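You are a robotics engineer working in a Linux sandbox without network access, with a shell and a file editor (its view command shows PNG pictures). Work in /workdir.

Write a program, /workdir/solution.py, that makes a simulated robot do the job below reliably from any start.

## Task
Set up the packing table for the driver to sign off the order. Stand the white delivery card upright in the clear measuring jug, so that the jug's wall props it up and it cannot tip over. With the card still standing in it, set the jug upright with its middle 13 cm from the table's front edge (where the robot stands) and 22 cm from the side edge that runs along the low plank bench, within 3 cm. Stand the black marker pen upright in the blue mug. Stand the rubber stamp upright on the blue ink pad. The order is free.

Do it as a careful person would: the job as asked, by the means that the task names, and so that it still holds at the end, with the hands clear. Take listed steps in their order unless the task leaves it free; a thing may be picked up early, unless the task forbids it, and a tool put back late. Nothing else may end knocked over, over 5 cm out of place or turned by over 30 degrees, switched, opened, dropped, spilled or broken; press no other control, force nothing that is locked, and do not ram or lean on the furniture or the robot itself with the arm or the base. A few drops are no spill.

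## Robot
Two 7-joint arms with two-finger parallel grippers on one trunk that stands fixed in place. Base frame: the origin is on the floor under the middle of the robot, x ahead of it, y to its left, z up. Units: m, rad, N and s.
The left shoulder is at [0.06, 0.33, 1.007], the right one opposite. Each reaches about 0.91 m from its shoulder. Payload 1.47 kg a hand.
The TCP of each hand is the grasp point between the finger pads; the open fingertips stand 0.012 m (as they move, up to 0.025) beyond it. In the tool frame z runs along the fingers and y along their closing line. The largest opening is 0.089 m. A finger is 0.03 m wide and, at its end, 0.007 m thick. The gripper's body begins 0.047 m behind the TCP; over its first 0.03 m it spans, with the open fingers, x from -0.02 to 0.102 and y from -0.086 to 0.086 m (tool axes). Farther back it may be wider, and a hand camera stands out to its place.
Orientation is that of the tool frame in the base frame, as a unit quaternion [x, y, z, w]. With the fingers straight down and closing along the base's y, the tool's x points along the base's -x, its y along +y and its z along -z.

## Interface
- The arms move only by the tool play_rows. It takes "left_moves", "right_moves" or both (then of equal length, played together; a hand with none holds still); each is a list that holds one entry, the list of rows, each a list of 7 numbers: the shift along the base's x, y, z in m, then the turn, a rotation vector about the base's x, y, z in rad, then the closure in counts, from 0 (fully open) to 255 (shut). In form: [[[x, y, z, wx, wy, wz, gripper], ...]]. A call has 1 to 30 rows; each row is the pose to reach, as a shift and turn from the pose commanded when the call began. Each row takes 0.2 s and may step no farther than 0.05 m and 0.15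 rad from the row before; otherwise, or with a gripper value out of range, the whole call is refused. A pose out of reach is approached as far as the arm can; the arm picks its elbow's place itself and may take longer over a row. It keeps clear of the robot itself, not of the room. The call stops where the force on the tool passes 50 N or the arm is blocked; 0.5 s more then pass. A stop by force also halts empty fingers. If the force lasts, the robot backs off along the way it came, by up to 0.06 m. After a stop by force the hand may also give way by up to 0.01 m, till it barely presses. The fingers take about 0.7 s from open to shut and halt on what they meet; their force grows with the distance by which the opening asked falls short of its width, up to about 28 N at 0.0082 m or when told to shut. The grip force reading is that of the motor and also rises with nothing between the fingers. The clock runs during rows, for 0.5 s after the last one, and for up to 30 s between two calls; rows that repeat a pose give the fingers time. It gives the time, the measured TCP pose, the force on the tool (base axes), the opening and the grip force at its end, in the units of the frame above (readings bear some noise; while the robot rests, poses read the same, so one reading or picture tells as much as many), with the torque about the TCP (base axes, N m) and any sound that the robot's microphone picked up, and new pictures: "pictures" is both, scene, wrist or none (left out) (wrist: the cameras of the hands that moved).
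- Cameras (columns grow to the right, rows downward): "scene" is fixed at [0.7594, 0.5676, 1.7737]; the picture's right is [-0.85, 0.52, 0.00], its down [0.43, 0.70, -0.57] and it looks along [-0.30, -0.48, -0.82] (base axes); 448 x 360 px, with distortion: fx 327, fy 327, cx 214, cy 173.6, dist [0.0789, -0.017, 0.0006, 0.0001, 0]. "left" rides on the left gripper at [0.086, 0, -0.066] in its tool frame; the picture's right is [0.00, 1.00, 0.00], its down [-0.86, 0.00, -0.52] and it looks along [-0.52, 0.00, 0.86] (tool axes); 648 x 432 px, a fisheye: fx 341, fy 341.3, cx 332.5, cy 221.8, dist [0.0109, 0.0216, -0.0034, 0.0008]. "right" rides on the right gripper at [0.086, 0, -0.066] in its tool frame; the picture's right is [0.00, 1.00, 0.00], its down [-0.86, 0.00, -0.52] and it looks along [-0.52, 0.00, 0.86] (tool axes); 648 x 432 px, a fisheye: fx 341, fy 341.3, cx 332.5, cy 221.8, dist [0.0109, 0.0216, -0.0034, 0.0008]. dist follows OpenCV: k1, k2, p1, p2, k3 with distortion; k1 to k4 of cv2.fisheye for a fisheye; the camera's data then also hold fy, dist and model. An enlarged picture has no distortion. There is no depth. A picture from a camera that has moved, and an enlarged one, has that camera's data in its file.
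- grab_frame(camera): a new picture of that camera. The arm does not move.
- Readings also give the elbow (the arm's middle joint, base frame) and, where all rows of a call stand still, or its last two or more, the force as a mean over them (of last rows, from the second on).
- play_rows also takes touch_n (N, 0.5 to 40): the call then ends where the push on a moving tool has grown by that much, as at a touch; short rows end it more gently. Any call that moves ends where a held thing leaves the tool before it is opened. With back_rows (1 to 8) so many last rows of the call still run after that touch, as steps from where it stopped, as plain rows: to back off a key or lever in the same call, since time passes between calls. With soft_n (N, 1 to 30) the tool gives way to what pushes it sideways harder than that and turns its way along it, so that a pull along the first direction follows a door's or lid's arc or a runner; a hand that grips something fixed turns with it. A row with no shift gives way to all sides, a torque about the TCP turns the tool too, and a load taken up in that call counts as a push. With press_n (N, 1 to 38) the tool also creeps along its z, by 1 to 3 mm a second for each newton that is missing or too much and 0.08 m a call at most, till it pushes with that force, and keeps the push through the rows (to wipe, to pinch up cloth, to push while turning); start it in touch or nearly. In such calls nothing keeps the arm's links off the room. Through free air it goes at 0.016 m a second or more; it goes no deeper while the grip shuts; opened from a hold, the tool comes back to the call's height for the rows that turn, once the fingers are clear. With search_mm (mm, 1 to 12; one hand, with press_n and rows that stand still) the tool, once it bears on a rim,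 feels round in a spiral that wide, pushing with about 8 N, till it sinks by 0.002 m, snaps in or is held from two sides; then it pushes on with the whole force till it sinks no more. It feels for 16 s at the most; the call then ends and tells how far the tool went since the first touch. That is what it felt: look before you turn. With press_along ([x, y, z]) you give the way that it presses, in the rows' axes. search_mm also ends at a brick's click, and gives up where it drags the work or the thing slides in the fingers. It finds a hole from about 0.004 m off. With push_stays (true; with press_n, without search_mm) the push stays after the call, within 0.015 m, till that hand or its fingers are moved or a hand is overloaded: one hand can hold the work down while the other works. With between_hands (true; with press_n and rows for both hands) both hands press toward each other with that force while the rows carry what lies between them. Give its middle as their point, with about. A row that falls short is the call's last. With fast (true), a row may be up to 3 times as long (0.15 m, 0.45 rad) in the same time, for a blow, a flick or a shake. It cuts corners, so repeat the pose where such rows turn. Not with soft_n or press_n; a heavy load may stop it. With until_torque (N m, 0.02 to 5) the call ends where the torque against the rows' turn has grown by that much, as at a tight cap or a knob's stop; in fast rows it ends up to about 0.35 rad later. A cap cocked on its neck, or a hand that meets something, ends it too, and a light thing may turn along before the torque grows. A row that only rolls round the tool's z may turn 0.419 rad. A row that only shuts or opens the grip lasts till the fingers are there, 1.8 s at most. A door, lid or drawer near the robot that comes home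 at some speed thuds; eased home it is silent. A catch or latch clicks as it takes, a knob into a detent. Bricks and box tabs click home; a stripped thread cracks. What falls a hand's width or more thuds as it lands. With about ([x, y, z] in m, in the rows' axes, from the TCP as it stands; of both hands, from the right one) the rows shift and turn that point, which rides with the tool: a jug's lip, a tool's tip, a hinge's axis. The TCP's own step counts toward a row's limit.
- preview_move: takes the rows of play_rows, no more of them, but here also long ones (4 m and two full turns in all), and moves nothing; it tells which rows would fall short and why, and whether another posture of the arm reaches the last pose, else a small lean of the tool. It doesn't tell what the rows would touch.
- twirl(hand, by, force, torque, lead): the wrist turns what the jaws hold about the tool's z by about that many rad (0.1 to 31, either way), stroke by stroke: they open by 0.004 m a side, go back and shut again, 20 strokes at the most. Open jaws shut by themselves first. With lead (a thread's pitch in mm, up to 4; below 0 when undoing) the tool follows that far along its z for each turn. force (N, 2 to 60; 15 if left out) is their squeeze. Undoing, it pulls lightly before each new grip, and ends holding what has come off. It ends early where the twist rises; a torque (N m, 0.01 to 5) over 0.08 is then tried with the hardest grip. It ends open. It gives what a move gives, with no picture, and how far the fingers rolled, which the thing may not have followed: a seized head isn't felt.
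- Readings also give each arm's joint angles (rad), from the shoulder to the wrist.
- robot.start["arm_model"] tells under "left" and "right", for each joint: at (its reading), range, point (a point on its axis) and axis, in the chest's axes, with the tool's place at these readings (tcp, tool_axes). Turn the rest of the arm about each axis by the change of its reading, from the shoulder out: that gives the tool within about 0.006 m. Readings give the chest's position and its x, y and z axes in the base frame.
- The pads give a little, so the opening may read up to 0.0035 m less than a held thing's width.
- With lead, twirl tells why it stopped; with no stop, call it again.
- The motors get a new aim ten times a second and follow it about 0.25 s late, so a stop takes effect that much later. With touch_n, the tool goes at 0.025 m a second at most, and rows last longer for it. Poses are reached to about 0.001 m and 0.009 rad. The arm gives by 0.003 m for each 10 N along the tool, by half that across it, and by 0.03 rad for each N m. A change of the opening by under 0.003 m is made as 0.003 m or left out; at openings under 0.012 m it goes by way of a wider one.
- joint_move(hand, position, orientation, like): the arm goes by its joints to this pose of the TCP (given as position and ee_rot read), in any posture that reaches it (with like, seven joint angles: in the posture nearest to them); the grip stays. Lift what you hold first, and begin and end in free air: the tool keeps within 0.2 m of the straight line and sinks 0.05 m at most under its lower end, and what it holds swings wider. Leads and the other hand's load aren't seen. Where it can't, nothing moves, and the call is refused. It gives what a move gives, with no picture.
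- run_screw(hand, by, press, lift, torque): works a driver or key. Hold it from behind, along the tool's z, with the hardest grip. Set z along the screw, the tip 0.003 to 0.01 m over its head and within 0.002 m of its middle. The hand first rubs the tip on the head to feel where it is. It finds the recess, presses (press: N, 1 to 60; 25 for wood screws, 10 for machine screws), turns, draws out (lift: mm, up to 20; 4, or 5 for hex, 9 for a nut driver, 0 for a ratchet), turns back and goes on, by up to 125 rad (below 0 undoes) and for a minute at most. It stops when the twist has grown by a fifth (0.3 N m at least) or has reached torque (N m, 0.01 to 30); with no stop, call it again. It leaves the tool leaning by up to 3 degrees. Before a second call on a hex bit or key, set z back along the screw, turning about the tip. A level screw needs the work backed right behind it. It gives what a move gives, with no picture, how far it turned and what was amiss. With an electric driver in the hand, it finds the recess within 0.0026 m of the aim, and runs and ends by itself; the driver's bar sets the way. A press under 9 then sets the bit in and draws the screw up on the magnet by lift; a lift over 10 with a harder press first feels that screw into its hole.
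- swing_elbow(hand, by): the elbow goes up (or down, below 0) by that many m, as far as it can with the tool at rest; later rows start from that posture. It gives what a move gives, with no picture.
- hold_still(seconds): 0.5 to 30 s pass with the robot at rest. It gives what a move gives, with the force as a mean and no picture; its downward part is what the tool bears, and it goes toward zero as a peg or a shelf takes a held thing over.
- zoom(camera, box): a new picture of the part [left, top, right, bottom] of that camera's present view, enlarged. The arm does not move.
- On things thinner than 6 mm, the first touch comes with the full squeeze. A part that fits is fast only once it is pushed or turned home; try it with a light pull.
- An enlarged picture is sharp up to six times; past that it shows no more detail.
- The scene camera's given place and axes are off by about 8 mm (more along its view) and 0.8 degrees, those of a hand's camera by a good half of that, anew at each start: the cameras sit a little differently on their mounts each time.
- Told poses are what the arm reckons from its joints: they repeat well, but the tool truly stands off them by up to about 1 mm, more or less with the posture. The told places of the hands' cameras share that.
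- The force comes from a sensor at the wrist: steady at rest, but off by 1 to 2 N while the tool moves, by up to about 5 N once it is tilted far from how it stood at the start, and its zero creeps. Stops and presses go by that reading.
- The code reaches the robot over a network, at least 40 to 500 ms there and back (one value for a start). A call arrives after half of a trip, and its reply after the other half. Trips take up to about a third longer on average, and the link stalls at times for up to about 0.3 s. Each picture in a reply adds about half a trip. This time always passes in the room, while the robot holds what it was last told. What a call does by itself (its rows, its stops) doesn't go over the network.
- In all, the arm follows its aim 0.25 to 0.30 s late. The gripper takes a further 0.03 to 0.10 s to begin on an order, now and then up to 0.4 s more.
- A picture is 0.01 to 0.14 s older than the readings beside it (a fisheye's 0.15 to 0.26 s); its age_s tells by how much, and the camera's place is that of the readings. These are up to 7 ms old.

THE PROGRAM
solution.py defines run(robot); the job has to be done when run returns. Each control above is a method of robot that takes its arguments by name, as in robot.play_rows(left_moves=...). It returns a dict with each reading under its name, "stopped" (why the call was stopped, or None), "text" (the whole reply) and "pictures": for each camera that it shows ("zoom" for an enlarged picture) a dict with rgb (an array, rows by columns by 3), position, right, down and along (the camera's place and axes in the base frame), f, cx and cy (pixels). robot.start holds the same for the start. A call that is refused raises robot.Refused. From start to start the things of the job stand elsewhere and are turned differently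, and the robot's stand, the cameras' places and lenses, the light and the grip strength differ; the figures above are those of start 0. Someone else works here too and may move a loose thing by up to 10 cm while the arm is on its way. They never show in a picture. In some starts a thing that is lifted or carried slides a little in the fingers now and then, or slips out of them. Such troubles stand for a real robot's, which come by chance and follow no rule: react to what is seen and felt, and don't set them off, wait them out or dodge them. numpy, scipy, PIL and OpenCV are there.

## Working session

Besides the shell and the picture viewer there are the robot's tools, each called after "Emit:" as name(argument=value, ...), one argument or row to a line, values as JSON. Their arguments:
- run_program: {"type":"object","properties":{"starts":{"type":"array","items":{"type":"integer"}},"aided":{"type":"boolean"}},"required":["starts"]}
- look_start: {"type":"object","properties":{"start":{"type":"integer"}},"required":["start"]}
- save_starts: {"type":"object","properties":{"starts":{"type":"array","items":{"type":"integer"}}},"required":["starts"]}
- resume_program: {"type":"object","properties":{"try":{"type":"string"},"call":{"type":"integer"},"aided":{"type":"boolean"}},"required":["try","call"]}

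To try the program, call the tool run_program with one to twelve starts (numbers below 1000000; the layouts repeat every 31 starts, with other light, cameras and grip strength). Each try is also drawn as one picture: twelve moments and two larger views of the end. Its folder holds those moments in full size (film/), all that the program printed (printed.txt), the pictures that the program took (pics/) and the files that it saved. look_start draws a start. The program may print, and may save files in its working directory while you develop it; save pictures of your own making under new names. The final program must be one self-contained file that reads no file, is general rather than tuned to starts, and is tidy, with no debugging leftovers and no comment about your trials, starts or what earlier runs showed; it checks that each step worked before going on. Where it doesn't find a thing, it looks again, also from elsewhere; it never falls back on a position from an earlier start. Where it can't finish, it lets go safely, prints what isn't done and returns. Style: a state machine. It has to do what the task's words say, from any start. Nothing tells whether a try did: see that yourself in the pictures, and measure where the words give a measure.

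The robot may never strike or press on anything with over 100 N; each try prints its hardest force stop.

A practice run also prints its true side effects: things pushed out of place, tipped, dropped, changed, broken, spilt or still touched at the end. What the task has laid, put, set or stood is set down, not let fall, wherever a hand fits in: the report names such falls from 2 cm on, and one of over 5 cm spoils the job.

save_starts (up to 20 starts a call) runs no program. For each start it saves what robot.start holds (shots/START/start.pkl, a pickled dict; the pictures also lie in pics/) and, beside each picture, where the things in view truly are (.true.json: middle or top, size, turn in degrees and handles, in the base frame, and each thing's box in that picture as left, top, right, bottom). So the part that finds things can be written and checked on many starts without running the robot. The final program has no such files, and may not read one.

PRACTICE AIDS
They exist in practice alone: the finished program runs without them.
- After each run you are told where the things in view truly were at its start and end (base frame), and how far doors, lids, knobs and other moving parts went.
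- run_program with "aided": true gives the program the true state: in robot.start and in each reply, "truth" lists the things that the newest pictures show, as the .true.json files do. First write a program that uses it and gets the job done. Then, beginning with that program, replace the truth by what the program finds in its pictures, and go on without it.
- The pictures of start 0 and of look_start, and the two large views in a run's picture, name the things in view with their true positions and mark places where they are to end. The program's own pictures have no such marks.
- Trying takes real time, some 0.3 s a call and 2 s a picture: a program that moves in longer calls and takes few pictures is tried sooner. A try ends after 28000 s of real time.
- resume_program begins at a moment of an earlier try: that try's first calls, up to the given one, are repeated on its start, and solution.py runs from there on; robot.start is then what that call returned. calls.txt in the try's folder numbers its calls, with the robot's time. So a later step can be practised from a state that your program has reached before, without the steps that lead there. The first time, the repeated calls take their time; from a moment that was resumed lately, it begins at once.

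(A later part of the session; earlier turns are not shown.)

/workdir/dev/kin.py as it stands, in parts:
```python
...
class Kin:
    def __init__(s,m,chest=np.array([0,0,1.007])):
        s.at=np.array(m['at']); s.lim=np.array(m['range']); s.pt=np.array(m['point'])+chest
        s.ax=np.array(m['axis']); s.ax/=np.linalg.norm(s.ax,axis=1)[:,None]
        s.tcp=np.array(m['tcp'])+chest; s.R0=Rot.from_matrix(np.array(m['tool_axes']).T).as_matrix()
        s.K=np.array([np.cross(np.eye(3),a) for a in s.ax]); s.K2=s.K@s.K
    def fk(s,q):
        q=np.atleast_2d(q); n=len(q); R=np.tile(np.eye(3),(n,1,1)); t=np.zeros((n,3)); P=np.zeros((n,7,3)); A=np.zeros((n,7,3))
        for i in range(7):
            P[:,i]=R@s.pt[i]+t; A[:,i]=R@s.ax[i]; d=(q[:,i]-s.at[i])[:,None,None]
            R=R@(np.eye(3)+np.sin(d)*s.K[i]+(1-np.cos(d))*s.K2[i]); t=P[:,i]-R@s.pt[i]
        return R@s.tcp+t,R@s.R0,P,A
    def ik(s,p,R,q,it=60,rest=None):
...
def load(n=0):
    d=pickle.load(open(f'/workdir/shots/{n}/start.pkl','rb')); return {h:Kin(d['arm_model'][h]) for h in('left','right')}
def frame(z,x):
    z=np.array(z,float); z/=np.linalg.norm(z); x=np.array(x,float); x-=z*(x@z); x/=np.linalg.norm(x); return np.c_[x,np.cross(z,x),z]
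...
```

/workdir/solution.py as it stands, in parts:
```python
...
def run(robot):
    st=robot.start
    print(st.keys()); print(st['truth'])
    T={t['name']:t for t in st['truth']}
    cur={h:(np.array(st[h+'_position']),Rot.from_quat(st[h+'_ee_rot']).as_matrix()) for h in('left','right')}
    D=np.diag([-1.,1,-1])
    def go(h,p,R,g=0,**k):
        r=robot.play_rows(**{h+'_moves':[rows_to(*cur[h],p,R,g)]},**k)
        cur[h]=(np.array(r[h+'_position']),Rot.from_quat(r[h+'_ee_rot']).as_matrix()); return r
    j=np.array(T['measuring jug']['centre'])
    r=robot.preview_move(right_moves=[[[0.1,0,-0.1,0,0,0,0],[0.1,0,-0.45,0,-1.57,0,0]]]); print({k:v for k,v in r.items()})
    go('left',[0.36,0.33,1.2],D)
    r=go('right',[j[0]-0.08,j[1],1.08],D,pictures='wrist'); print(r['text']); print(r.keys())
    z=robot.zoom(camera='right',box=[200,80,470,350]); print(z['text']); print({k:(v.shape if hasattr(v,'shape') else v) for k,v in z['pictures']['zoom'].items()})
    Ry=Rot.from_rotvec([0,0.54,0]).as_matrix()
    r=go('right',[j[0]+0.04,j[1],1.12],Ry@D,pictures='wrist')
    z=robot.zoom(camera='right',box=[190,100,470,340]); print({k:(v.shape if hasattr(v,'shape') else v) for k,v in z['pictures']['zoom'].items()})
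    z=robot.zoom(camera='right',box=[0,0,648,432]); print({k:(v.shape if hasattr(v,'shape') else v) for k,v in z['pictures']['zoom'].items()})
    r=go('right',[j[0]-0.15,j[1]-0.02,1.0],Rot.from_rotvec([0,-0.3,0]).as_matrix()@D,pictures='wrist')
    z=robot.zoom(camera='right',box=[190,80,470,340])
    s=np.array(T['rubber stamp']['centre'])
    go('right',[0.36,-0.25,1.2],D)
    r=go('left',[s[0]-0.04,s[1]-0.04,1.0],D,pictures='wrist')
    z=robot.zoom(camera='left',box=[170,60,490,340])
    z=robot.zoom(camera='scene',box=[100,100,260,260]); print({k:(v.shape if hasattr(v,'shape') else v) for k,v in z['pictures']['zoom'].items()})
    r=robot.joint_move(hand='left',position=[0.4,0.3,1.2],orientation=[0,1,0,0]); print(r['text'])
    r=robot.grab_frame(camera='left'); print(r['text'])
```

```bash
cd /workdir; cat > dev/ex1.py <<'E'
from kin import *
K=load(); np.set_printoptions(precision=2,suppress=True,linewidth=200)
rng=np.random.default_rng(0)
for h,ys,psis in (('right',(-.42,-.3,-.2,-.1),(60,45,30,0,-30,-45,-60)),('left',(-.3,-.2),(-30,-45,-60))):
  k=K[h]
  for e in (.45,.55):
    for y in ys:
      for psi in psis:
        a=np.radians(psi); R=frame([np.cos(a),np.sin(a),0],[-1,0.01,0])
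        seeds=np.c_[rng.uniform(-1,1,60),rng.uniform(-.5,1,60),rng.uniform(-.7,.7,60),rng.uniform(.5,2.8,60),rng.uniform(-2.8,2.8,60),rng.uniform(.3,2.5,60),rng.uniform(-2.8,2.8,60)]
        q,err=k.ik(np.array([e-.04,y,.822]),R,seeds,50)
        m=np.minimum(q-k.lim[:,0],k.lim[:,1]-q).min(1)
        ok=(err<1e-3)&(q[:,5]>0.2)&(np.abs(q[:,2])<1.0)
        if not ok.any(): print(h,e,y,psi,'none'); continue
        sc=np.minimum(m,.6)-.1*np.abs(q[:,2]); sc[~ok]=-9; i=sc.argmax()
        P=k.fk(q[i])[2][0]
        print(h,e,y,psi,q[i],'m %.2f'%m[i],'elbow',P[3],'wrist',P[5])
E
cd dev; python3 ex1.py
```

```text
right 0.45 -0.42 60 [-0.92  0.63 -0.03  2.29  1.17  1.67  1.77] m 0.87 elbow [ 0.19 -0.5   1.21] wrist [ 0.27 -0.63  0.9 ]
right 0.45 -0.42 45 [-1.1   0.55  0.11  2.49  1.34  1.54  1.68] m 0.67 elbow [ 0.15 -0.5   1.23] wrist [ 0.23 -0.59  0.9 ]
right 0.45 -0.42 30 [-1.11  0.49  0.1   2.67  1.6   1.53  1.55] m 0.49 elbow [ 0.15 -0.49  1.24] wrist [ 0.2  -0.54  0.9 ]
right 0.45 -0.42 0 [-0.81  0.46  0.01  2.98  2.31  1.78  1.35] m 0.17 elbow [ 0.18 -0.46  1.25] wrist [ 0.16 -0.44  0.9 ]
right 0.45 -0.42 -30 [ 0.44  0.46 -0.09  2.97 -2.25  1.72 -1.32] m 0.19 elbow [ 0.22 -0.26  1.25] wrist [ 0.21 -0.28  0.9 ]
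right 0.45 -0.42 -45 [ 0.5   0.46 -0.03  2.83 -1.88  1.6  -1.43] m 0.33 elbow [ 0.22 -0.25  1.25] wrist [ 0.24 -0.24  0.9 ]
right 0.45 -0.42 -60 [ 0.64  0.49 -0.13  2.66 -1.57  1.51 -1.56] m 0.50 elbow [ 0.21 -0.23  1.24] wrist [ 0.29 -0.21  0.9 ]
right 0.45 -0.3 60 [-0.67  0.52 -0.01  2.57  1.41  1.58  1.63] m 0.59 elbow [ 0.21 -0.45  1.24] wrist [ 0.28 -0.51  0.9 ]
right 0.45 -0.3 45 [-0.86  0.47  0.16  2.74  1.64  1.5   1.5 ] m 0.42 elbow [ 0.18 -0.46  1.24] wrist [ 0.24 -0.48  0.9 ]
right 0.45 -0.3 30 [-0.62  0.45 -0.02  2.9   1.98  1.66  1.38] m 0.26 elbow [ 0.2  -0.43  1.25] wrist [ 0.2  -0.44  0.9 ]
right 0.45 -0.3 0 [-1.76  1.23  0.63  2.98  2.11  1.31  0.48] m 0.18 elbow [ 0.04 -0.62  1.06] wrist [ 0.16 -0.37  0.86]
right 0.45 -0.3 -30 [ 1.01  0.46 -0.14  2.8  -1.74  1.53 -1.45] m 0.36 elbow [ 0.16 -0.18  1.25] wrist [ 0.2  -0.17  0.9 ]
right 0.45 -0.3 -45 [ 0.78  0.5   0.08  2.63 -1.51  1.61 -1.58] m 0.53 elbow [ 0.19 -0.2   1.24] wrist [ 0.23 -0.13  0.9 ]
right 0.45 -0.3 -60 [ 0.78  0.57  0.05  2.44 -1.28  1.63 -1.69] m 0.72 elbow [ 0.2  -0.19  1.23] wrist [ 0.28 -0.09  0.9 ]
right 0.45 -0.2 60 [-0.41  0.48  0.05  2.71  1.73  1.56  1.53] m 0.45 elbow [ 0.23 -0.4   1.24] wrist [ 0.29 -0.42  0.9 ]
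right 0.45 -0.2 45 [-0.29  0.45  0.01  2.87  2.07  1.65  1.41] m 0.29 elbow [ 0.23 -0.38  1.25] wrist [ 0.24 -0.38  0.9 ]
right 0.45 -0.2 30 [-0.03  0.46 -0.    3.    2.56  1.84  1.4 ] m 0.16 elbow [ 0.24 -0.34  1.25] wrist [ 0.2  -0.33  0.9 ]
right 0.45 -0.2 0 [ 0.98  0.45 -0.02  2.91 -2.18  1.69  1.75] m 0.25 elbow [ 0.16 -0.19  1.25] wrist [ 0.16 -0.19  0.9 ]
right 0.45 -0.2 -30 [ 1.    0.52  0.08  2.58 -1.56  1.61 -1.62] m 0.58 elbow [ 0.16 -0.17  1.24] wrist [ 0.19 -0.08  0.9 ]
right 0.45 -0.2 -45 [ 1.21  0.59 -0.15  2.39 -1.26  1.54 -1.75] m 0.77 elbow [ 0.14 -0.14  1.22] wrist [ 0.23 -0.04  0.9 ]
right 0.45 -0.2 -60 [ 1.02  0.68 -0.01  2.18 -1.1   1.7  -1.83] m 0.98 elbow [ 0.18 -0.14  1.2 ] wrist [0.27 0.   0.9 ]
right 0.45 -0.1 60 [0.06 0.47 0.   2.75 2.15 1.61 1.51] m 0.41 elbow [ 0.24 -0.32  1.25] wrist [ 0.29 -0.32  0.9 ]
right 0.45 -0.1 45 [ 0.29  0.45 -0.01  2.88  2.63  1.73  1.48] m 0.28 elbow [ 0.23 -0.28  1.25] wrist [ 0.24 -0.28  0.9 ]
right 0.45 -0.1 30 [-0.97  1.14  0.85  2.85  2.44  1.41  0.62] m 0.31 elbow [ 0.25 -0.54  1.1 ] wrist [ 0.23 -0.28  0.87]
right 0.45 -0.1 0 [ 1.04  0.48  0.1   2.68 -2.01  1.62  1.57] m 0.48 elbow [ 0.15 -0.17  1.24] wrist [ 0.16 -0.1   0.9 ]
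right 0.45 -0.1 -30 [ 1.16  0.62  0.05  2.3  -1.43  1.63 -1.78] m 0.86 elbow [ 0.14 -0.13  1.21] wrist [0.19 0.01 0.9 ]
right 0.45 -0.1 -45 [ 1.08  0.73  0.11  2.08 -1.24  1.76 -1.86] m 1.08 elbow [ 0.17 -0.12  1.19] wrist [0.22 0.06 0.89]
right 0.45 -0.1 -60 [ 1.13  0.84  0.    1.84 -1.01  1.83 -1.96] m 1.10 elbow [ 0.17 -0.1   1.16] wrist [0.26 0.1  0.89]
right 0.55 -0.42 60 [-0.81  0.73  0.05  2.07  1.33  1.62  1.91] m 1.09 elbow [ 0.22 -0.5   1.19] wrist [ 0.36 -0.62  0.89]
right 0.55 -0.42 45 [-0.71  0.63 -0.05  2.29  1.61  1.59  1.79] m 0.87 elbow [ 0.22 -0.47  1.21] wrist [ 0.32 -0.58  0.9 ]
right 0.55 -0.42 30 [-0.69  0.55 -0.04  2.49  1.9   1.56  1.68] m 0.67 elbow [ 0.21 -0.46  1.23] wrist [ 0.29 -0.54  0.9 ]
right 0.55 -0.42 0 [-0.66  0.47  0.18  2.76  2.65  1.61  1.46] m 0.40 elbow [ 0.21 -0.43  1.24] wrist [ 0.26 -0.43  0.9 ]
right 0.55 -0.42 -30 [ 0.32  0.48 -0.14  2.71 -2.43  1.56 -1.49] m 0.45 elbow [ 0.24 -0.28  1.24] wrist [ 0.3  -0.29  0.9 ]
right 0.55 -0.42 -45 [ 0.34  0.52 -0.04  2.57 -2.05  1.53 -1.61] m 0.59 elbow [ 0.24 -0.27  1.24] wrist [ 0.33 -0.25  0.9 ]
right 0.55 -0.42 -60 [ 0.33  0.58  0.02  2.4  -1.74  1.56 -1.73] m 0.76 elbow [ 0.25 -0.26  1.22] wrist [ 0.38 -0.21  0.9 ]
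right 0.55 -0.3 60 [-0.5   0.62 -0.01  2.32  1.59  1.57  1.78] m 0.84 elbow [ 0.25 -0.43  1.22] wrist [ 0.37 -0.51  0.9 ]
right 0.55 -0.3 45 [-0.47  0.54 -0.01  2.51  1.88  1.55  1.66] m 0.65 elbow [ 0.23 -0.42  1.23] wrist [ 0.33 -0.47  0.9 ]
right 0.55 -0.3 30 [-0.38  0.48 -0.    2.67  2.24  1.58  1.56] m 0.49 elbow [ 0.23 -0.4   1.24] wrist [ 0.3  -0.42  0.9 ]
right 0.55 -0.3 0 [-1.43  1.18  0.91  2.77  2.53  1.4   0.61] m 0.39 elbow [ 0.14 -0.6   1.09] wrist [ 0.26 -0.36  0.87]
right 0.55 -0.3 -30 [ 0.54  0.51  0.03  2.59 -2.05  1.57 -1.61] m 0.56 elbow [ 0.22 -0.23  1.24] wrist [ 0.29 -0.18  0.9 ]
right 0.55 -0.3 -45 [ 0.73  0.58 -0.09  2.41 -1.7   1.5  -1.71] m 0.75 elbow [ 0.22 -0.2   1.22] wrist [ 0.33 -0.13  0.9 ]
right 0.55 -0.3 -60 [ 0.63  0.67  0.02  2.21 -1.46  1.61 -1.84] m 0.95 elbow [ 0.24 -0.2   1.2 ] wrist [ 0.37 -0.1   0.9 ]
right 0.55 -0.2 60 [-0.26  0.57  0.02  2.43  1.84  1.52  1.7 ] m 0.73 elbow [ 0.26 -0.38  1.23] wrist [ 0.38 -0.41  0.9 ]
right 0.55 -0.2 45 [-0.15  0.51 -0.    2.6   2.2   1.55  1.6 ] m 0.56 elbow [ 0.25 -0.36  1.24] wrist [ 0.33 -0.37  0.9 ]
right 0.55 -0.2 30 [-0.15  0.48  0.14  2.72  2.6   1.58  1.49] m 0.44 elbow [ 0.24 -0.35  1.24] wrist [ 0.3  -0.33  0.9 ]
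right 0.55 -0.2 0 [ 0.59  0.47 -0.01  2.71 -2.56  1.61  1.6 ] m 0.45 elbow [ 0.21 -0.23  1.24] wrist [ 0.26 -0.2   0.9 ]
right 0.55 -0.2 -30 [ 0.91  0.58 -0.1   2.4  -1.78  1.49 -1.72] m 0.76 elbow [ 0.19 -0.17  1.22] wrist [ 0.29 -0.09  0.9 ]
right 0.55 -0.2 -45 [ 0.83  0.67  0.    2.2  -1.52  1.59 -1.84] m 0.96 elbow [ 0.21 -0.16  1.2 ] wrist [ 0.32 -0.04  0.9 ]
right 0.55 -0.2 -60 [ 0.83  0.78  0.    1.96 -1.29  1.69 -1.95] m 1.10 elbow [ 0.22 -0.15  1.18] wrist [ 0.36 -0.    0.89]
right 0.55 -0.1 60 [ 0.06  0.56 -0.    2.46  2.15  1.5   1.68] m 0.70 elbow [ 0.26 -0.32  1.23] wrist [ 0.38 -0.31  0.9 ]
right 0.55 -0.1 45 [-0.2   0.55  0.36  2.57  2.46  1.42  1.46] m 0.59 elbow [ 0.26 -0.35  1.23] wrist [ 0.34 -0.28  0.9 ]
right 0.55 -0.1 30 [-0.99  1.21  0.99  2.58  2.53  1.15  0.68] m 0.53 elbow [ 0.25 -0.54  1.08] wrist [ 0.33 -0.27  0.87]
right 0.55 -0.1 0 [ 0.83  0.54  0.01  2.51 -2.3   1.51  1.5 ] m 0.64 elbow [ 0.19 -0.19  1.23] wrist [ 0.26 -0.11  0.9 ]
right 0.55 -0.1 -30 [ 1.02  0.69 -0.04  2.15 -1.62  1.53 -1.87] m 1.01 elbow [ 0.18 -0.14  1.2 ] wrist [0.29 0.   0.89]
right 0.55 -0.1 -45 [ 1.01  0.81 -0.03  1.91 -1.37  1.63 -1.99] m 1.06 elbow [ 0.19 -0.12  1.17] wrist [0.31 0.05 0.89]
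right 0.55 -0.1 -60 [ 1.03  0.95 -0.08  1.64 -1.14  1.76 -2.11] m 0.95 elbow [ 0.2  -0.1   1.14] wrist [0.35 0.09 0.89]
left 0.45 -0.3 -30 [ 1.2   0.91  0.08  1.7  -2.36  1.22  1.16] m 0.70 elbow [0.15 0.08 1.15] wrist [ 0.21 -0.15  0.89]
left 0.45 -0.3 -45 [ 1.5   0.89 -0.37  1.79 -2.59  1.01  1.57] m 0.47 elbow [0.1  0.07 1.15] wrist [ 0.24 -0.13  0.9 ]
left 0.45 -0.3 -60 [0.26 1.16 0.88 1.83 2.86 1.01 0.91] m 0.20 elbow [0.32 0.22 1.09] wrist [ 0.33 -0.06  0.88]
left 0.45 -0.2 -30 [ 1.22  0.72 -0.    2.09 -2.42  1.31  1.35] m 0.64 elbow [0.14 0.11 1.19] wrist [ 0.2  -0.06  0.9 ]
left 0.45 -0.2 -45 [ 1.76  0.84 -0.64  2.15 -2.63  1.11  1.84] m 0.43 elbow [0.04 0.08 1.17] wrist [ 0.22 -0.04  0.9 ]
left 0.45 -0.2 -60 [-0.08  1.14  0.97  2.15  2.7   1.06  0.86] m 0.35 elbow [0.34 0.31 1.1 ] wrist [0.33 0.04 0.88]
left 0.55 -0.3 -30 [ 1.21  1.02 -0.16  1.48 -2.39  0.97  1.26] m 0.66 elbow [0.16 0.07 1.12] wrist [ 0.31 -0.16  0.89]
left 0.55 -0.3 -45 [ 1.16  0.97 -0.18  1.56 -2.81  0.94  1.53] m 0.24 elbow [0.18 0.09 1.13] wrist [ 0.34 -0.12  0.9 ]
left 0.55 -0.3 -60 [0.19 1.32 0.96 1.52 2.67 0.73 0.95] m 0.39 elbow [0.34 0.23 1.05] wrist [ 0.42 -0.06  0.88]
left 0.55 -0.2 -30 [ 1.29  0.84 -0.3   1.88 -2.51  1.08  1.5 ] m 0.54 elbow [0.14 0.09 1.17] wrist [ 0.3  -0.07  0.9 ]
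left 0.55 -0.2 -45 [ 1.44  0.89 -0.56  1.94 -2.85  1.08  1.87] m 0.21 elbow [0.12 0.08 1.16] wrist [ 0.32 -0.04  0.89]
left 0.55 -0.2 -60 [-0.03  1.12  0.87  1.88  2.59  0.88  1.09] m 0.47 elbow [0.34 0.3  1.11] wrist [0.42 0.03 0.89]
```

```bash
cd /workdir
mkdir -p src; cat > src/motion0.py <<'E'
import numpy as np
from scipy.spatial.transform import Rotation
UP = np.array([0.0, 0.0, 1.0])
MAX_OPENING = 0.089
deg = np.radians
def unit(v):
    v = np.asarray(v, float)
    return v / np.linalg.norm(v, axis=-1, keepdims=True)
def heading(a):
    return np.array([np.cos(a), np.sin(a), 0.0])
def turn(w):
    return Rotation.from_rotvec(w).as_matrix()
def rotvec(R):
    return Rotation.from_matrix(R).as_rotvec()
def wrap(a, period=2 * np.pi):
    return (a + period / 2) % period - period / 2
def pose(p, R=np.eye(3)):
    T = np.eye(4); T[:3, :3], T[:3, 3] = R, p
    return T
def flat(x, y, z, yaw):
    return pose([x, y, z], turn(UP * yaw))
def shifted(T, d):
    return pose(T[:3, 3] + d, T[:3, :3])
def carry(T, pts):
    return np.asarray(pts, float) @ np.swapaxes(T[..., :3, :3], -1, -2) + (T[..., None, :3, 3] if T.ndim > 2 else T[:3, 3])
def blend(A, B, s):
    return pose(A[:3, 3] + s * (B[:3, 3] - A[:3, 3]), turn(s * rotvec(B[:3, :3] @ A[:3, :3].T)) @ A[:3, :3])
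def apart(A, B):
    return np.linalg.norm(A[:3, 3] - B[:3, 3]), np.linalg.norm(rotvec(B[:3, :3] @ A[:3, :3].T))
def aim(azimuth, tilt=0.0, roll=0.0):
    return turn(UP * azimuth) @ turn([0, -tilt, 0]) @ np.diag([1.0, -1, -1]) @ turn(UP * roll)
def tip_length(opening):
    return -0.030 + np.sqrt(0.055 ** 2 - (opening / 2 - 0.009) ** 2)
def box_points(low, high, step=0.02):
    axes = [np.linspace(a, b, max(2, int(np.ceil(abs(b - a) / step)) + 1)) if a != b else [a] for a, b in zip(low, high)]
    return np.stack(np.meshgrid(*axes), -1).reshape(-1, 3)
def hand_points(opening):
    h, tip = opening / 2, tip_length(opening)
    finger = np.vstack([box_points([-.015, h, tip - .036], [.015, h + .009, tip]),
                        box_points([-.018, h + .025, tip - .04], [.018, h + .025, tip - .04]),
                        box_points([-.02, h + .042, tip - .085], [.02, h + .042, tip - .055])])
    return np.vstack([finger, finger * [1, -1, 1], box_points([-.02, -.04, -.047], [.02, .04, -.047]),
                      box_points([-.04, -.055, -.27], [.04, .055, -.09], .045),
                      box_points([.055, -.025, -.1], [.103, .025, -.047], .027)])

class Arm:
    def __init__(self, robot, side):
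        self.robot, self.side = robot, side
        model, chest = robot.start["arm_model"][side], np.array(robot.start["chest position"])
        self.zero, self.limits = np.array(model["at"]), np.array(model["range"])
        self.points, self.axes = np.array(model["point"]) + chest, unit(model["axis"])
        self.home = pose(np.array(model["tcp"]) + chest, Rotation.from_matrix(np.array(model["tool_axes"]).T).as_matrix())
        self.shoulder = self.points[1]
        self.stretch = np.linalg.norm(self.points[3] - self.shoulder) + np.linalg.norm(self.points[5] - self.points[3])
        self.opening = MAX_OPENING
        self.read(robot.start)
    def read(self, reply):
        s = self.side
        self.pose = pose(reply[s + "_position"], Rotation.from_quat(reply[s + "_ee_rot"]).as_matrix())
        self.joints = np.array(reply[s + "_joint angles"])
        self.width, self.force = reply[s + "_gripper_width"], np.array(reply[s + "_ft_force"])
        self.reply = reply
    def forward(self, q):
        T = np.tile(np.eye(4), (len(q), 1, 1))
        places, axes = np.zeros((2, len(q), 7, 3))
        for i in range(7):
            places[:, i], axes[:, i] = T[:, :3, :3] @ self.points[i] + T[:, :3, 3], T[:, :3, :3] @ self.axes[i]
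            T[:, :3, :3] = T[:, :3, :3] @ turn((q[:, i] - self.zero[i])[:, None] * self.axes[i])
            T[:, :3, 3] = places[:, i] - T[:, :3, :3] @ self.points[i]
        return T @ self.home, places, axes
    def solve(self, poses):
        """Elbow-up joint angles for each pose, and how much room (rad) the joints have left there."""
        poses = np.asarray(poses); shape = poses.shape[:-2]; T = poses.reshape(-1, 4, 4)
        q = np.tile([0, .4, 0, 1.6, 0, 1.2, 0], (len(T), 1))
        wrist = T[:, :3, 3] - .25 * T[:, :3, 2] - self.shoulder
        q[:, 0] = np.arctan2(wrist[:, 1], wrist[:, 0]) * self.axes[0, 2]
        free = [0, 1, 3, 4, 5]
        for _ in range(30):
            now, places, axes = self.forward(q)
            z = now[:, :3, 2]
            miss = np.hstack([T[:, :3, 3] - now[:, :3, 3], .2 * (T[:, :3, 2] - z)])
            J = np.concatenate([np.cross(axes, now[:, None, :3, 3] - places), .2 * np.cross(axes, z[:, None])], 2)[:, free]
            step = np.linalg.solve(J @ J.transpose(0, 2, 1) + 2e-4 * np.eye(5), J @ miss[..., None])[..., 0]
            q[:, free] += step / np.maximum(1, np.abs(step).max(1, keepdims=True) / .3)
            q[:, 5] = np.maximum(q[:, 5], .05)
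        now, places, axes = self.forward(q)
        q[:, 6] = np.arctan2((np.cross(now[:, :3, 0], T[:, :3, 0]) * axes[:, 6]).sum(1), (now[:, :3, 0] * T[:, :3, 0]).sum(1))
        room = np.minimum(q - self.limits[:, 0], self.limits[:, 1] - q).min(1)
        room = np.minimum(room, (self.stretch - np.linalg.norm(places[:, 5] - self.shoulder, axis=1)) * 15)
        room = np.minimum(room, q[:, 5] + .1)
        room[np.linalg.norm(miss, axis=1) > .002] = -1
        return q.reshape(*shape, 7), room.reshape(shape)
    def counts(self, opening):
        return float(np.clip(255 * (1 - opening / MAX_OPENING), 0, 255))
    def play(self, poses, **options):
        """Plays the poses as rows; False if a call was stopped."""
        poses = list(poses)
        while poses:
            rows = []
            while poses and len(rows) < 30 and (not rows or np.linalg.norm(rows[-1][3:6]) < 2.6):
                T = poses.pop(0)
                rows.append([*(T[:3, 3] - self.pose[:3, 3]), *rotvec(T[:3, :3] @ self.pose[:3, :3].T), self.counts(self.opening)])
            self.read(self.robot.play_rows(**{self.side + "_moves": [np.array(rows).tolist()]}, **options))
            if self.reply["stopped"]:
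                return False
        return True
    def move(self, *poses, speed=1.0, **options):
        way = [self.pose, *poses]
        cost = np.cumsum([0] + [max(d / .04, a / .12, 1e-6) / speed for d, a in map(apart, way, way[1:])])
        n = int(np.ceil(cost[-1]))
        pace = np.minimum(1, np.minimum(np.arange(1, n + 3), np.arange(n + 2, 0, -1)) / 3)
        at = np.interp(np.cumsum(pace) / pace.sum() * cost[-1], cost, np.arange(len(way)))
        rows = [blend(way[min(int(s), len(way) - 2)], way[min(int(s), len(way) - 2) + 1], s - min(int(s), len(way) - 2)) for s in at]
        return self.play(rows + [way[-1]], **options)
    def swing(self, goal, n=12):
        q = self.solve([self.pose, goal])[0]
        q[0, 6] = self.joints[6] + wrap(q[0, 6] - self.joints[6])
        return [*self.forward(np.linspace(q[0], q[1], n + 1)[1:-1])[0], goal]
    def grip(self, opening):
        self.opening = opening
        self.play([self.pose] * 2)
E
cat > src/proto.py <<'E'

import pickle
np.set_printoptions(precision=3, suppress=True, linewidth=200)
inv = np.linalg.inv
Z = 0.82
class Log:
    def __init__(s, robot):
        s.r = robot; s.start = robot.start; s.T = {}; s.n = 0; s.note(robot.start)
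    def note(s, r):
        for t in r.get('truth', []):
            o = s.T.get(t['name']); s.T[t['name']] = t
            if o and 'centre' in t and (np.abs(np.subtract(o['centre'], t['centre'])).max() > .0015 or o['yaw'] != t['yaw'] or o['tilt'] != t['tilt']):
                print('      *', t['name'], t['centre'], t['yaw'], t['tilt'], t['foot_top_z'])
            if o and 'top' in t and o['top'] != t['top']: print('      *', t)
    def __getattr__(s, name):
        def f(**k):
            r = getattr(s.r, name)(**k); s.n += 1
            if name == 'play_rows':
                h = 'left' if 'left_moves' in k else 'right'
                print(s.n, r['clock'], h[0], r[h + '_position'], 'w', r[h + '_gripper_width'], r[h + '_finger_force'], 'F', r[h + '_ft_force'], 'q', np.round(r[h + '_joint angles'], 1), r['stopped'] or '',
                      [x for x in r['text'].split('\n') if not x.startswith(('left', 'right', 'chest', 'clock'))])
            s.note(r); return r
        return f
def best(arm, cands, obst, opening, pref=None):
    P = np.array(cands); q, room = arm.solve(P)
    pts = carry(P, hand_points(opening)); gap = np.full(len(P), 1.)
    for a, b, r, top in obst:
        a, b = np.array(a[:2]), np.array(b[:2]); d = b - a
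        s = np.clip((pts[..., :2] - a) @ d / (d @ d + 1e-9), 0, 1)
        h = np.linalg.norm(pts[..., :2] - a - s[..., None] * d, axis=-1) - r
        gap = np.minimum(gap, np.maximum(h, pts[..., 2] - top).min((1, 2)))
    sc = np.minimum(room.min(1), .6) + 20 * np.minimum(gap, .03) - (0 if pref is None else np.array(pref)) - 5 * (room.min(1) < .05)
    i = sc.argmax(); print('   best', i, 'of', len(P), 'room', room[i], 'gap', gap[i], q[i][[0, -1]].round(1).tolist())
    return i, P[i]
def run(robot):
    rb = Log(robot); L, R = Arm(rb, 'left'), Arm(rb, 'right')
    def see():
        rb.grab_frame(camera='scene')
    def th(n):
        t = rb.T[n]; return np.array(t.get('centre', t.get('top'))), deg(t['yaw'])
    edge = th('packing table front')[0][0] - .135; side = th('packing table front')[0][1] - .75
    def jug():
        c, y = th('measuring jug'); return c - .015 * heading(y), y
    def mug():
        c, y = th('mug'); return c - .019 * heading(y), y
    def obst(*skip):
        o = {}; j, y = jug(); o['jug'] = [(j, j, .062, .965), (j + .095 * heading(y), j - .06 * heading(y), .013, .965)]
        m, y = mug(); o['mug'] = [(m, m, .04, .915), (m, m + .07 * heading(y), .008, .91)]
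        s, y = th('rubber stamp'); o['stamp'] = [(s, s, .017, s[2] + .04)]
        return [x for k, v in o.items() if k not in skip for x in v]
    L.move(*L.swing(pose([.35, .4, 1.15], aim(0, .3))))
    # card slide
    c, yaw = th('delivery card'); cands = []; pref = []
    for flip in (0, np.pi):
        y0 = wrap(yaw + flip)
        if abs(y0) > deg(110): continue
        for ty in (-.3, -.25, -.2):
            for a in deg(np.arange(0, 360, 90)):
                G = pose([.02, 0, tip_length(.04)], aim(a))
                cands.append([flat(*(c[:2] + s * ([edge + .02, ty] - c[:2])), Z + .0015, y0 * (1 - s)) @ G for s in np.linspace(0, 1, 6)]); pref.append(abs(y0) * .1 + abs(ty - c[1]) + .2 * abs(np.sin(a)))
    i, P = best(R, cands, obst(), .04, pref)
    R.opening = .04
    R.move(*R.swing(shifted(P[0], UP * .2))); R.move(shifted(P[0], UP * .012)); see()
    R.move(shifted(P[0], -UP * .01), speed=.1, touch_n=3); print('touch z', R.pose[2, 3] - tip_length(R.width))
    dz = R.pose[2, 3] - P[0][2, 3]
    R.move(*[shifted(p, UP * dz) for p in P[1:]], speed=.4, press_n=8); see()
    R.move(shifted(R.pose, UP * .1), pictures='wrist'); see()
    c, yaw = th('delivery card'); yaw = wrap(yaw, np.pi)
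    d = heading(yaw); psi = yaw - deg(30)
    zt = heading(psi); xt = heading(psi - np.pi / 2)
    G = pose(c - d * (.0635 - .025) - zt * .024 + UP * .0005, np.c_[xt, np.cross(zt, xt), zt])
    C = pose(c, turn(UP * yaw)); held = inv(G) @ C
    pre = shifted(G, -zt * .05)
    R.move(*R.swing(shifted(pre, UP * .15))); R.move(pre, pictures='both'); R.move(G, speed=.3, touch_n=4, pictures='both')
    R.grip(0); see()
    R.move(shifted(R.pose, UP * .015), shifted(R.pose, UP * .06 + [.04, 0, 0]), shifted(R.pose, UP * .2 + [.04, 0, 0]), speed=.5); see()
    j, y = jug(); cands = []
    for a in deg(np.arange(-60, 91, 15)):
        Rt = aim(a, deg(30)); Cd = Rt @ held[:3, :3]; 
        T = pose([j[0], j[1], Z + .005 + .0635], Cd) @ inv(held)
        cands.append([shifted(T, UP * .16), T])
    i, P = best(R, cands, [], .02)
    R.move(*R.swing(P[0]), speed=.7, pictures='both'); see()
    n = P[1][:3, 1]
    R.move(shifted(P[1], UP * .02 + n * .008), speed=.5); R.move(shifted(P[1], -UP * .01 + n * .008), speed=.1, touch_n=2); see()
    foot = carry(R.pose @ held, [.0635, 0, 0]); print('foot', foot)
    W = pose(foot) @ pose([0, 0, 0], turn(np.cross(UP, n) * deg(10))) @ pose(-foot)
    R.move(shifted(W @ R.pose, UP * .001), speed=.3); see()
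    R.grip(.02); see(); R.move(shifted(R.pose, -R.pose[:3, 2] * .03), shifted(R.pose, -R.pose[:3, 2] * .05 + UP * .06), speed=.4, pictures='both')
    # jug
    j, y = jug(); cands = []; pref = []
    J = flat(j[0], j[1], Z, y)
    for t in deg([0, 15, 30, 45]):
        for gy in deg([-90, -120, -150, -180]):
            Gj = pose([.093, 0, .125], aim(np.pi, t)); J1 = flat(edge + .13, side + .22, Z, gy)
            cands.append([J @ Gj @ pose([0, 0, -.08])] + [blend(J, J1, s) @ Gj for s in (0, .5, 1)]); pref.append(abs(gy - y) * .1 + abs(t - .5) * .2)
    i, P = best(R, cands, obst('jug'), .05, pref)
    R.opening = .05
    R.move(*R.swing(shifted(P[0], UP * .06))); R.move(P[0], pictures='wrist'); R.move(P[1], speed=.4, touch_n=4, pictures='both'); R.grip(0); see()
    R.move(shifted(R.pose, UP * .012), speed=.3); see()
    R.move(shifted(P[2], UP * .012), shifted(P[3], UP * .012), speed=.5, pictures='both')
    R.move(shifted(P[3], -UP * .01), speed=.1, touch_n=2); see(); R.grip(.05); see()
    R.move(R.pose @ pose([0, 0, -.08]), speed=.5, pictures='both'); R.move(*R.swing(pose([.35, -.35, 1.15], aim(0, .3))))
    # stamp
    s, y = th('rubber stamp'); p, py = th('ink pad'); S = flat(s[0], s[1], Z, y); cands = []; pref = []
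    for a in deg(np.arange(0, 360, 30)):
        for t in deg([0, 15, 30]):
            for flip in (0, np.pi):
                Gs = pose([0, 0, .066], aim(a, t)); S1 = flat(p[0], p[1], p[2], py + flip)
                if abs(wrap(py + flip - y)) > 2: continue
                cands.append([shifted(S @ Gs, UP * .1), S @ Gs, shifted(blend(S, S1, .5) @ Gs, UP * .05), S1 @ Gs]); pref.append(t * .3 + .1 * abs(wrap(py + flip - y)))
    i, P = best(L, cands, obst('stamp'), .06, pref)
    L.opening = .06
    L.move(*L.swing(P[0]), pictures='wrist'); L.move(P[1], speed=.5, pictures='wrist'); L.grip(0); see()
    L.move(shifted(P[1], UP * .04), P[2], shifted(P[3], UP * .015), speed=.5, pictures='both')
    L.move(shifted(P[3], -UP * .01), speed=.1, touch_n=2); see(); L.grip(.06); L.move(shifted(L.pose, UP * .12), pictures='both')
    # pen
    c, y = th('marker pen'); m, _ = mug(); cands = []; pref = []; hs = []
    for flip in (0, np.pi):
        for t in deg([45]):
            d = heading(y + flip); Rg = aim(y + flip, t)
            h = .002 + .025 * np.cos(t) + .015 * np.sin(t)
            G = pose(c - d * .045 - Rg[:3, 2] * (h - .009) / np.cos(t) + d * (.006), Rg); H = inv(G) @ pose(c, turn(UP * (y + flip)))
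            for a in deg(np.arange(-90, 91, 30)):
                T = pose([m[0], m[1], Z + .008 + .0675], turn(UP * (a + np.pi)) @ turn([0, np.pi / 2, 0])) @ inv(H)
                cands.append([shifted(G, UP * .1), G, shifted(T, UP * .11), T]); hs.append(H)
    i, P = best(L, cands, obst('mug'), .045)
    L.opening = .045
    L.move(*L.swing(shifted(P[0], UP * .05)), pictures='wrist'); L.move(shifted(P[1], UP * .02), speed=.6); L.move(P[1], speed=.2, touch_n=4, pictures='both'); L.grip(0); see()
    L.move(shifted(P[1], UP * .2), speed=.6); see()
    L.move(*L.swing(P[2]), speed=.7, pictures='both')
    L.move(shifted(P[3], UP * .015), speed=.4); L.move(shifted(P[3], -UP * .012), speed=.1, touch_n=2, pictures='both'); L.grip(.04); see()
    L.move(L.pose @ pose([0, 0, -.06]), speed=.4); L.move(shifted(L.pose, UP * .1), pictures='both')
E
cat src/motion0.py src/proto.py > solution.py
```

```text
(no output)
```

Emit:
run_program(
  starts=[1],
  aided=true,
)

```text
start 1: the program crashed; ended at 14 s after 3 calls; force stops 0; side effects: none; picture: runs/004_start1/film.png
truly, at the start (base frame, m): delivery card middle [0.632, -0.208, 0.821], turned -3.0 degrees; measuring jug middle [0.65, -0.015, 0.892], turned -90.0 degrees; packing table front top [0.635, 0.15, 0.82], turned -90.0 degrees; marker pen middle [0.544, 0.061, 0.829], turned -97.0 degrees; mug middle [0.648, 0.206, 0.867], turned -147.0 degrees; rubber stamp middle [0.65, 0.357, 0.859], turned 136.0 degrees; ink pad top [0.66, 0.551, 0.834], turned 136.0 degrees
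truly, at the end (base frame, m): delivery card middle [0.632, -0.208, 0.821], turned -3.0 degrees; measuring jug middle [0.65, -0.015, 0.892], turned -90.0 degrees; packing table front top [0.635, 0.15, 0.82], turned -90.0 degrees; marker pen middle [0.544, 0.061, 0.829], turned -97.0 degrees; mug middle [0.648, 0.206, 0.867], turned -147.0 degrees; rubber stamp middle [0.65, 0.357, 0.859], turned 136.0 degrees; ink pad top [0.66, 0.551, 0.834], turned 136.0 degrees; paper label middle [0.782, -0.102, 0.82], its own corners [[0.77, -0.135, 0.82], [0.8, -0.131, 0.82], [0.794, -0.07, 0.82], [0.764, -0.073, 0.82]], 100% lying open; green stapler cover middle [0.806, -0.232, 0.833], turned to 4.5 degrees (shut 4.0, open 125.0); green stapler magazine middle [0.815, -0.25, 0.834], turned to 14.0 degrees (shut 14.0, open 0.0); green stapler middle [0.824, -0.253, 0.834], turned -136.0 degrees; sweet bun middle [0.814, -0.019, 0.839]; black stapler middle [0.878, -0.134, 0.834], turned -49.0 degrees; black stapler magazine middle [0.888, -0.13, 0.834], turned to 14.0 degrees (shut 14.0, open 0.0); sweet bun middle [0.813, 0.038, 0.838]; staple drawer middle [0.712, -0.07, 0.725], slid to 0.0 (shut 0.0, open 0.3)
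truly, parts that move: green stapler cover turns from 4 (shut) to 125 (open) degrees: 4.5 at the start, 4.5 to 4.5 on the way, 4.5 at the end; green stapler magazine turns from 14 (shut) to 0 (open) degrees: 14 at the start, 14 to 14 on the way, 14 at the end; black stapler magazine turns from 14 (shut) to 0 (open) degrees: 14 at the start, 14 to 14 on the way, 14 at the end; staple drawer slides from 0 (shut) to 300 (open) mm: 0 at the start, 0 to 0 on the way, 0 at the end
1 5.7 l [0.3556, 0.3713, 1.168] w 0.0888 0.1 F [-0.2, 0.1, 0.2] q [ 0.1 -0.8 -0.2  2.2 -0.1  1.5 -0.5]  []
2 7.9 l [0.3506, 0.4001, 1.1505] w 0.0888 0.1 F [-0.2, -0.1, 0.3] q [-0.1 -0.8 -0.1  2.3 -0.   1.4 -0.2]  []
   best 8 of 12 room [1.062 1.02  0.982 0.948 0.918 0.891] gap 0.0381750665693727 [[0.2, 0.6, 0.0, 1.6, -0.0, 1.0, 0.3], [0.3, 0.3, 0.0, 2.1, -0.0, 0.8, 0.3]]
3 13.6 r [0.6098, -0.1674, 1.079] w 0.0403 0.1 F [-0.4, -0.1, 0.0] q [ 0.4  0.4 -0.2  1.3  0.1  1.5 -0.3]  []
Traceback (most recent call last):
  File "solution.py", line 184, in run
    R.move(*R.swing(shifted(P[0], UP * .2))); R.move(shifted(P[0], UP * .012)); see()
    ~~~~~~^^^^^^^^^^^^^^^^^^^^^^^^^^^^^^^^^^
  File "solution.py", line 114, in move
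    return self.play(rows + [way[-1]], **options)
           ~~~~~~~~~^^^^^^^^^^^^^^^^^^^^^^^^^^^^^
  File "solution.py", line 103, in play
    self.read(self.robot.play_rows(**{self.side + "_moves": [np.array(rows).tolist()]}, **options))
              ~~~~~~~~~~~~~~~~~~~~^^^^^^^^^^^^^^^^^^^^^^^^^^^^^^^^^^^^^^^^^^^^^^^^^^^^^^^^^^^^^^^^
  File "solution.py", line 143, in f
    s.note(r); return r
    ~~~~~~^^^
  File "solution.py", line 134, in note
    print('      *', t['name'], t['centre'], t['yaw'], t['tilt'], t['foot_top_z'])
                                             ~^^^^^^^
KeyError: 'yaw'
```

```bash
cd /workdir; python3 - <<'E'
s=open('src/proto.py').read()
s=s.replace("        for t in r.get('truth', []):\n","        for t in r.get('truth', []):\n            if t['name'] not in ('delivery card','measuring jug','marker pen','mug','rubber stamp','ink pad','packing table front'): continue\n")
s=s.replace("import pickle\n","import pickle\n_f = open('log.txt', 'w')\ndef print(*a):\n    _f.write(' '.join(map(str, a)) + '\\n'); _f.flush()\n")
s=s.replace("t['centre'], t['yaw'], t['tilt'], t['foot_top_z'])","t['centre'], t.get('yaw'), t.get('tilt'), t.get('foot_top_z'))").replace("o['yaw'] != t['yaw'] or o['tilt'] != t['tilt']","o.get('yaw') != t.get('yaw') or o.get('tilt') != t.get('tilt')")
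open('src/proto.py','w').write(s)
E
cat src/motion0.py src/proto.py > solution.py
```

```text
(no output)
```

Emit:
run_program(
  starts=[1],
  aided=true,
)

```text
start 1: the program crashed; ended at 127 s after 45 calls; force stops 0; side effects: none; picture: runs/005_start1/film.png
truly, at the start (base frame, m): delivery card middle [0.632, -0.208, 0.821], turned -3.0 degrees; measuring jug middle [0.65, -0.015, 0.892], turned -90.0 degrees; packing table front top [0.635, 0.15, 0.82], turned -90.0 degrees; marker pen middle [0.544, 0.061, 0.829], turned -97.0 degrees; mug middle [0.648, 0.206, 0.867], turned -147.0 degrees; rubber stamp middle [0.65, 0.357, 0.859], turned 136.0 degrees; ink pad top [0.66, 0.551, 0.834], turned 136.0 degrees
truly, at the end (base frame, m): delivery card middle [0.634, -0.377, 0.879], turned -114.0 degrees; measuring jug middle [0.632, -0.396, 0.892], turned -91.0 degrees; packing table front top [0.635, 0.15, 0.82], turned -90.0 degrees; marker pen middle [0.544, 0.061, 0.829], turned -97.0 degrees; mug middle [0.648, 0.206, 0.867], turned -147.0 degrees; rubber stamp middle [0.65, 0.357, 0.859], turned 136.0 degrees; ink pad top [0.66, 0.551, 0.834], turned 136.0 degrees; ink pad middle [0.635, 0.525, 0.828], turned 136.0 degrees; paper label middle [0.786, 0.218, 0.82], its own corners [[0.752, 0.215, 0.82], [0.767, 0.189, 0.82], [0.82, 0.22, 0.82], [0.805, 0.246, 0.82]], 100% lying open; sweet bun middle [0.86, 0.391, 0.839]; sweet bun middle [0.853, 0.45, 0.839]; paper label middle [0.79, 0.2, 0.82], its own corners [[0.757, 0.191, 0.82], [0.776, 0.168, 0.82], [0.823, 0.208, 0.82], [0.804, 0.231, 0.821]], 100% lying open; paper label middle [0.782, 0.172, 0.82], its own corners [[0.775, 0.205, 0.821], [0.751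, 0.187, 0.82], [0.789, 0.138, 0.82], [0.813, 0.157, 0.82]], 100% lying open; paper label middle [0.798, 0.176, 0.821], its own corners [[0.802, 0.142, 0.821], [0.827, 0.157, 0.821], [0.794, 0.21, 0.821], [0.769, 0.194, 0.821]], 100% lying open; paper label middle [0.818, 0.182, 0.82], its own corners [[0.818, 0.147, 0.82], [0.845, 0.161, 0.82], [0.818, 0.216, 0.821], [0.791, 0.203, 0.821]], 100% lying open; sweet bun middle [0.797, 0.569, 0.839]
truly, parts that move: green stapler cover turns from 4 (shut) to 125 (open) degrees: 4.5 at the start, 4.5 to 4.5 on the way, 4.5 at the end; green stapler magazine turns from 14 (shut) to 0 (open) degrees: 14 at the start, 14 to 14 on the way, 14 at the end; black stapler magazine turns from 14 (shut) to 0 (open) degrees: 14 at the start, 14 to 14 on the way, 14 at the end; staple drawer slides from 0 (shut) to 300 (open) mm: 0 at the start, 0 to 0 on the way, 0 at the end; black stapler cover turns from 4 (shut) to 125 (open) degrees: 4.5 at the start, 4.5 to 4.5 on the way, 4.5 at the end
Traceback (most recent call last):
  File "solution.py", line 239, in run
    L.move(*L.swing(P[0]), pictures='wrist'); L.move(P[1], speed=.5, pictures='wrist'); L.grip(0); see()
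    ~~~~~~^^^^^^^^^^^^^^^^^^^^^^^^^^^^^^^^^^
  File "solution.py", line 114, in move
    return self.play(rows + [way[-1]], **options)
           ~~~~~~~~~^^^^^^^^^^^^^^^^^^^^^^^^^^^^^
  File "solution.py", line 103, in play
    self.read(self.robot.play_rows(**{self.side + "_moves": [np.array(rows).tolist()]}, **options))
              ~~~~~~~~~~~~~~~~~~~~^^^^^^^^^^^^^^^^^^^^^^^^^^^^^^^^^^^^^^^^^^^^^^^^^^^^^^^^^^^^^^^^
  File "solution.py", line 147, in f
    s.note(r); return r
    ~~~~~~^^^
  File "solution.py", line 137, in note
    if o and 'centre' in t and (np.abs(np.subtract(o['centre'], t['centre'])).max() > .0015 or o.get('yaw') != t.get('yaw') or o.get('tilt') != t.get('tilt')):
                                                   ~^^^^^^^^^^
KeyError: 'centre'
```

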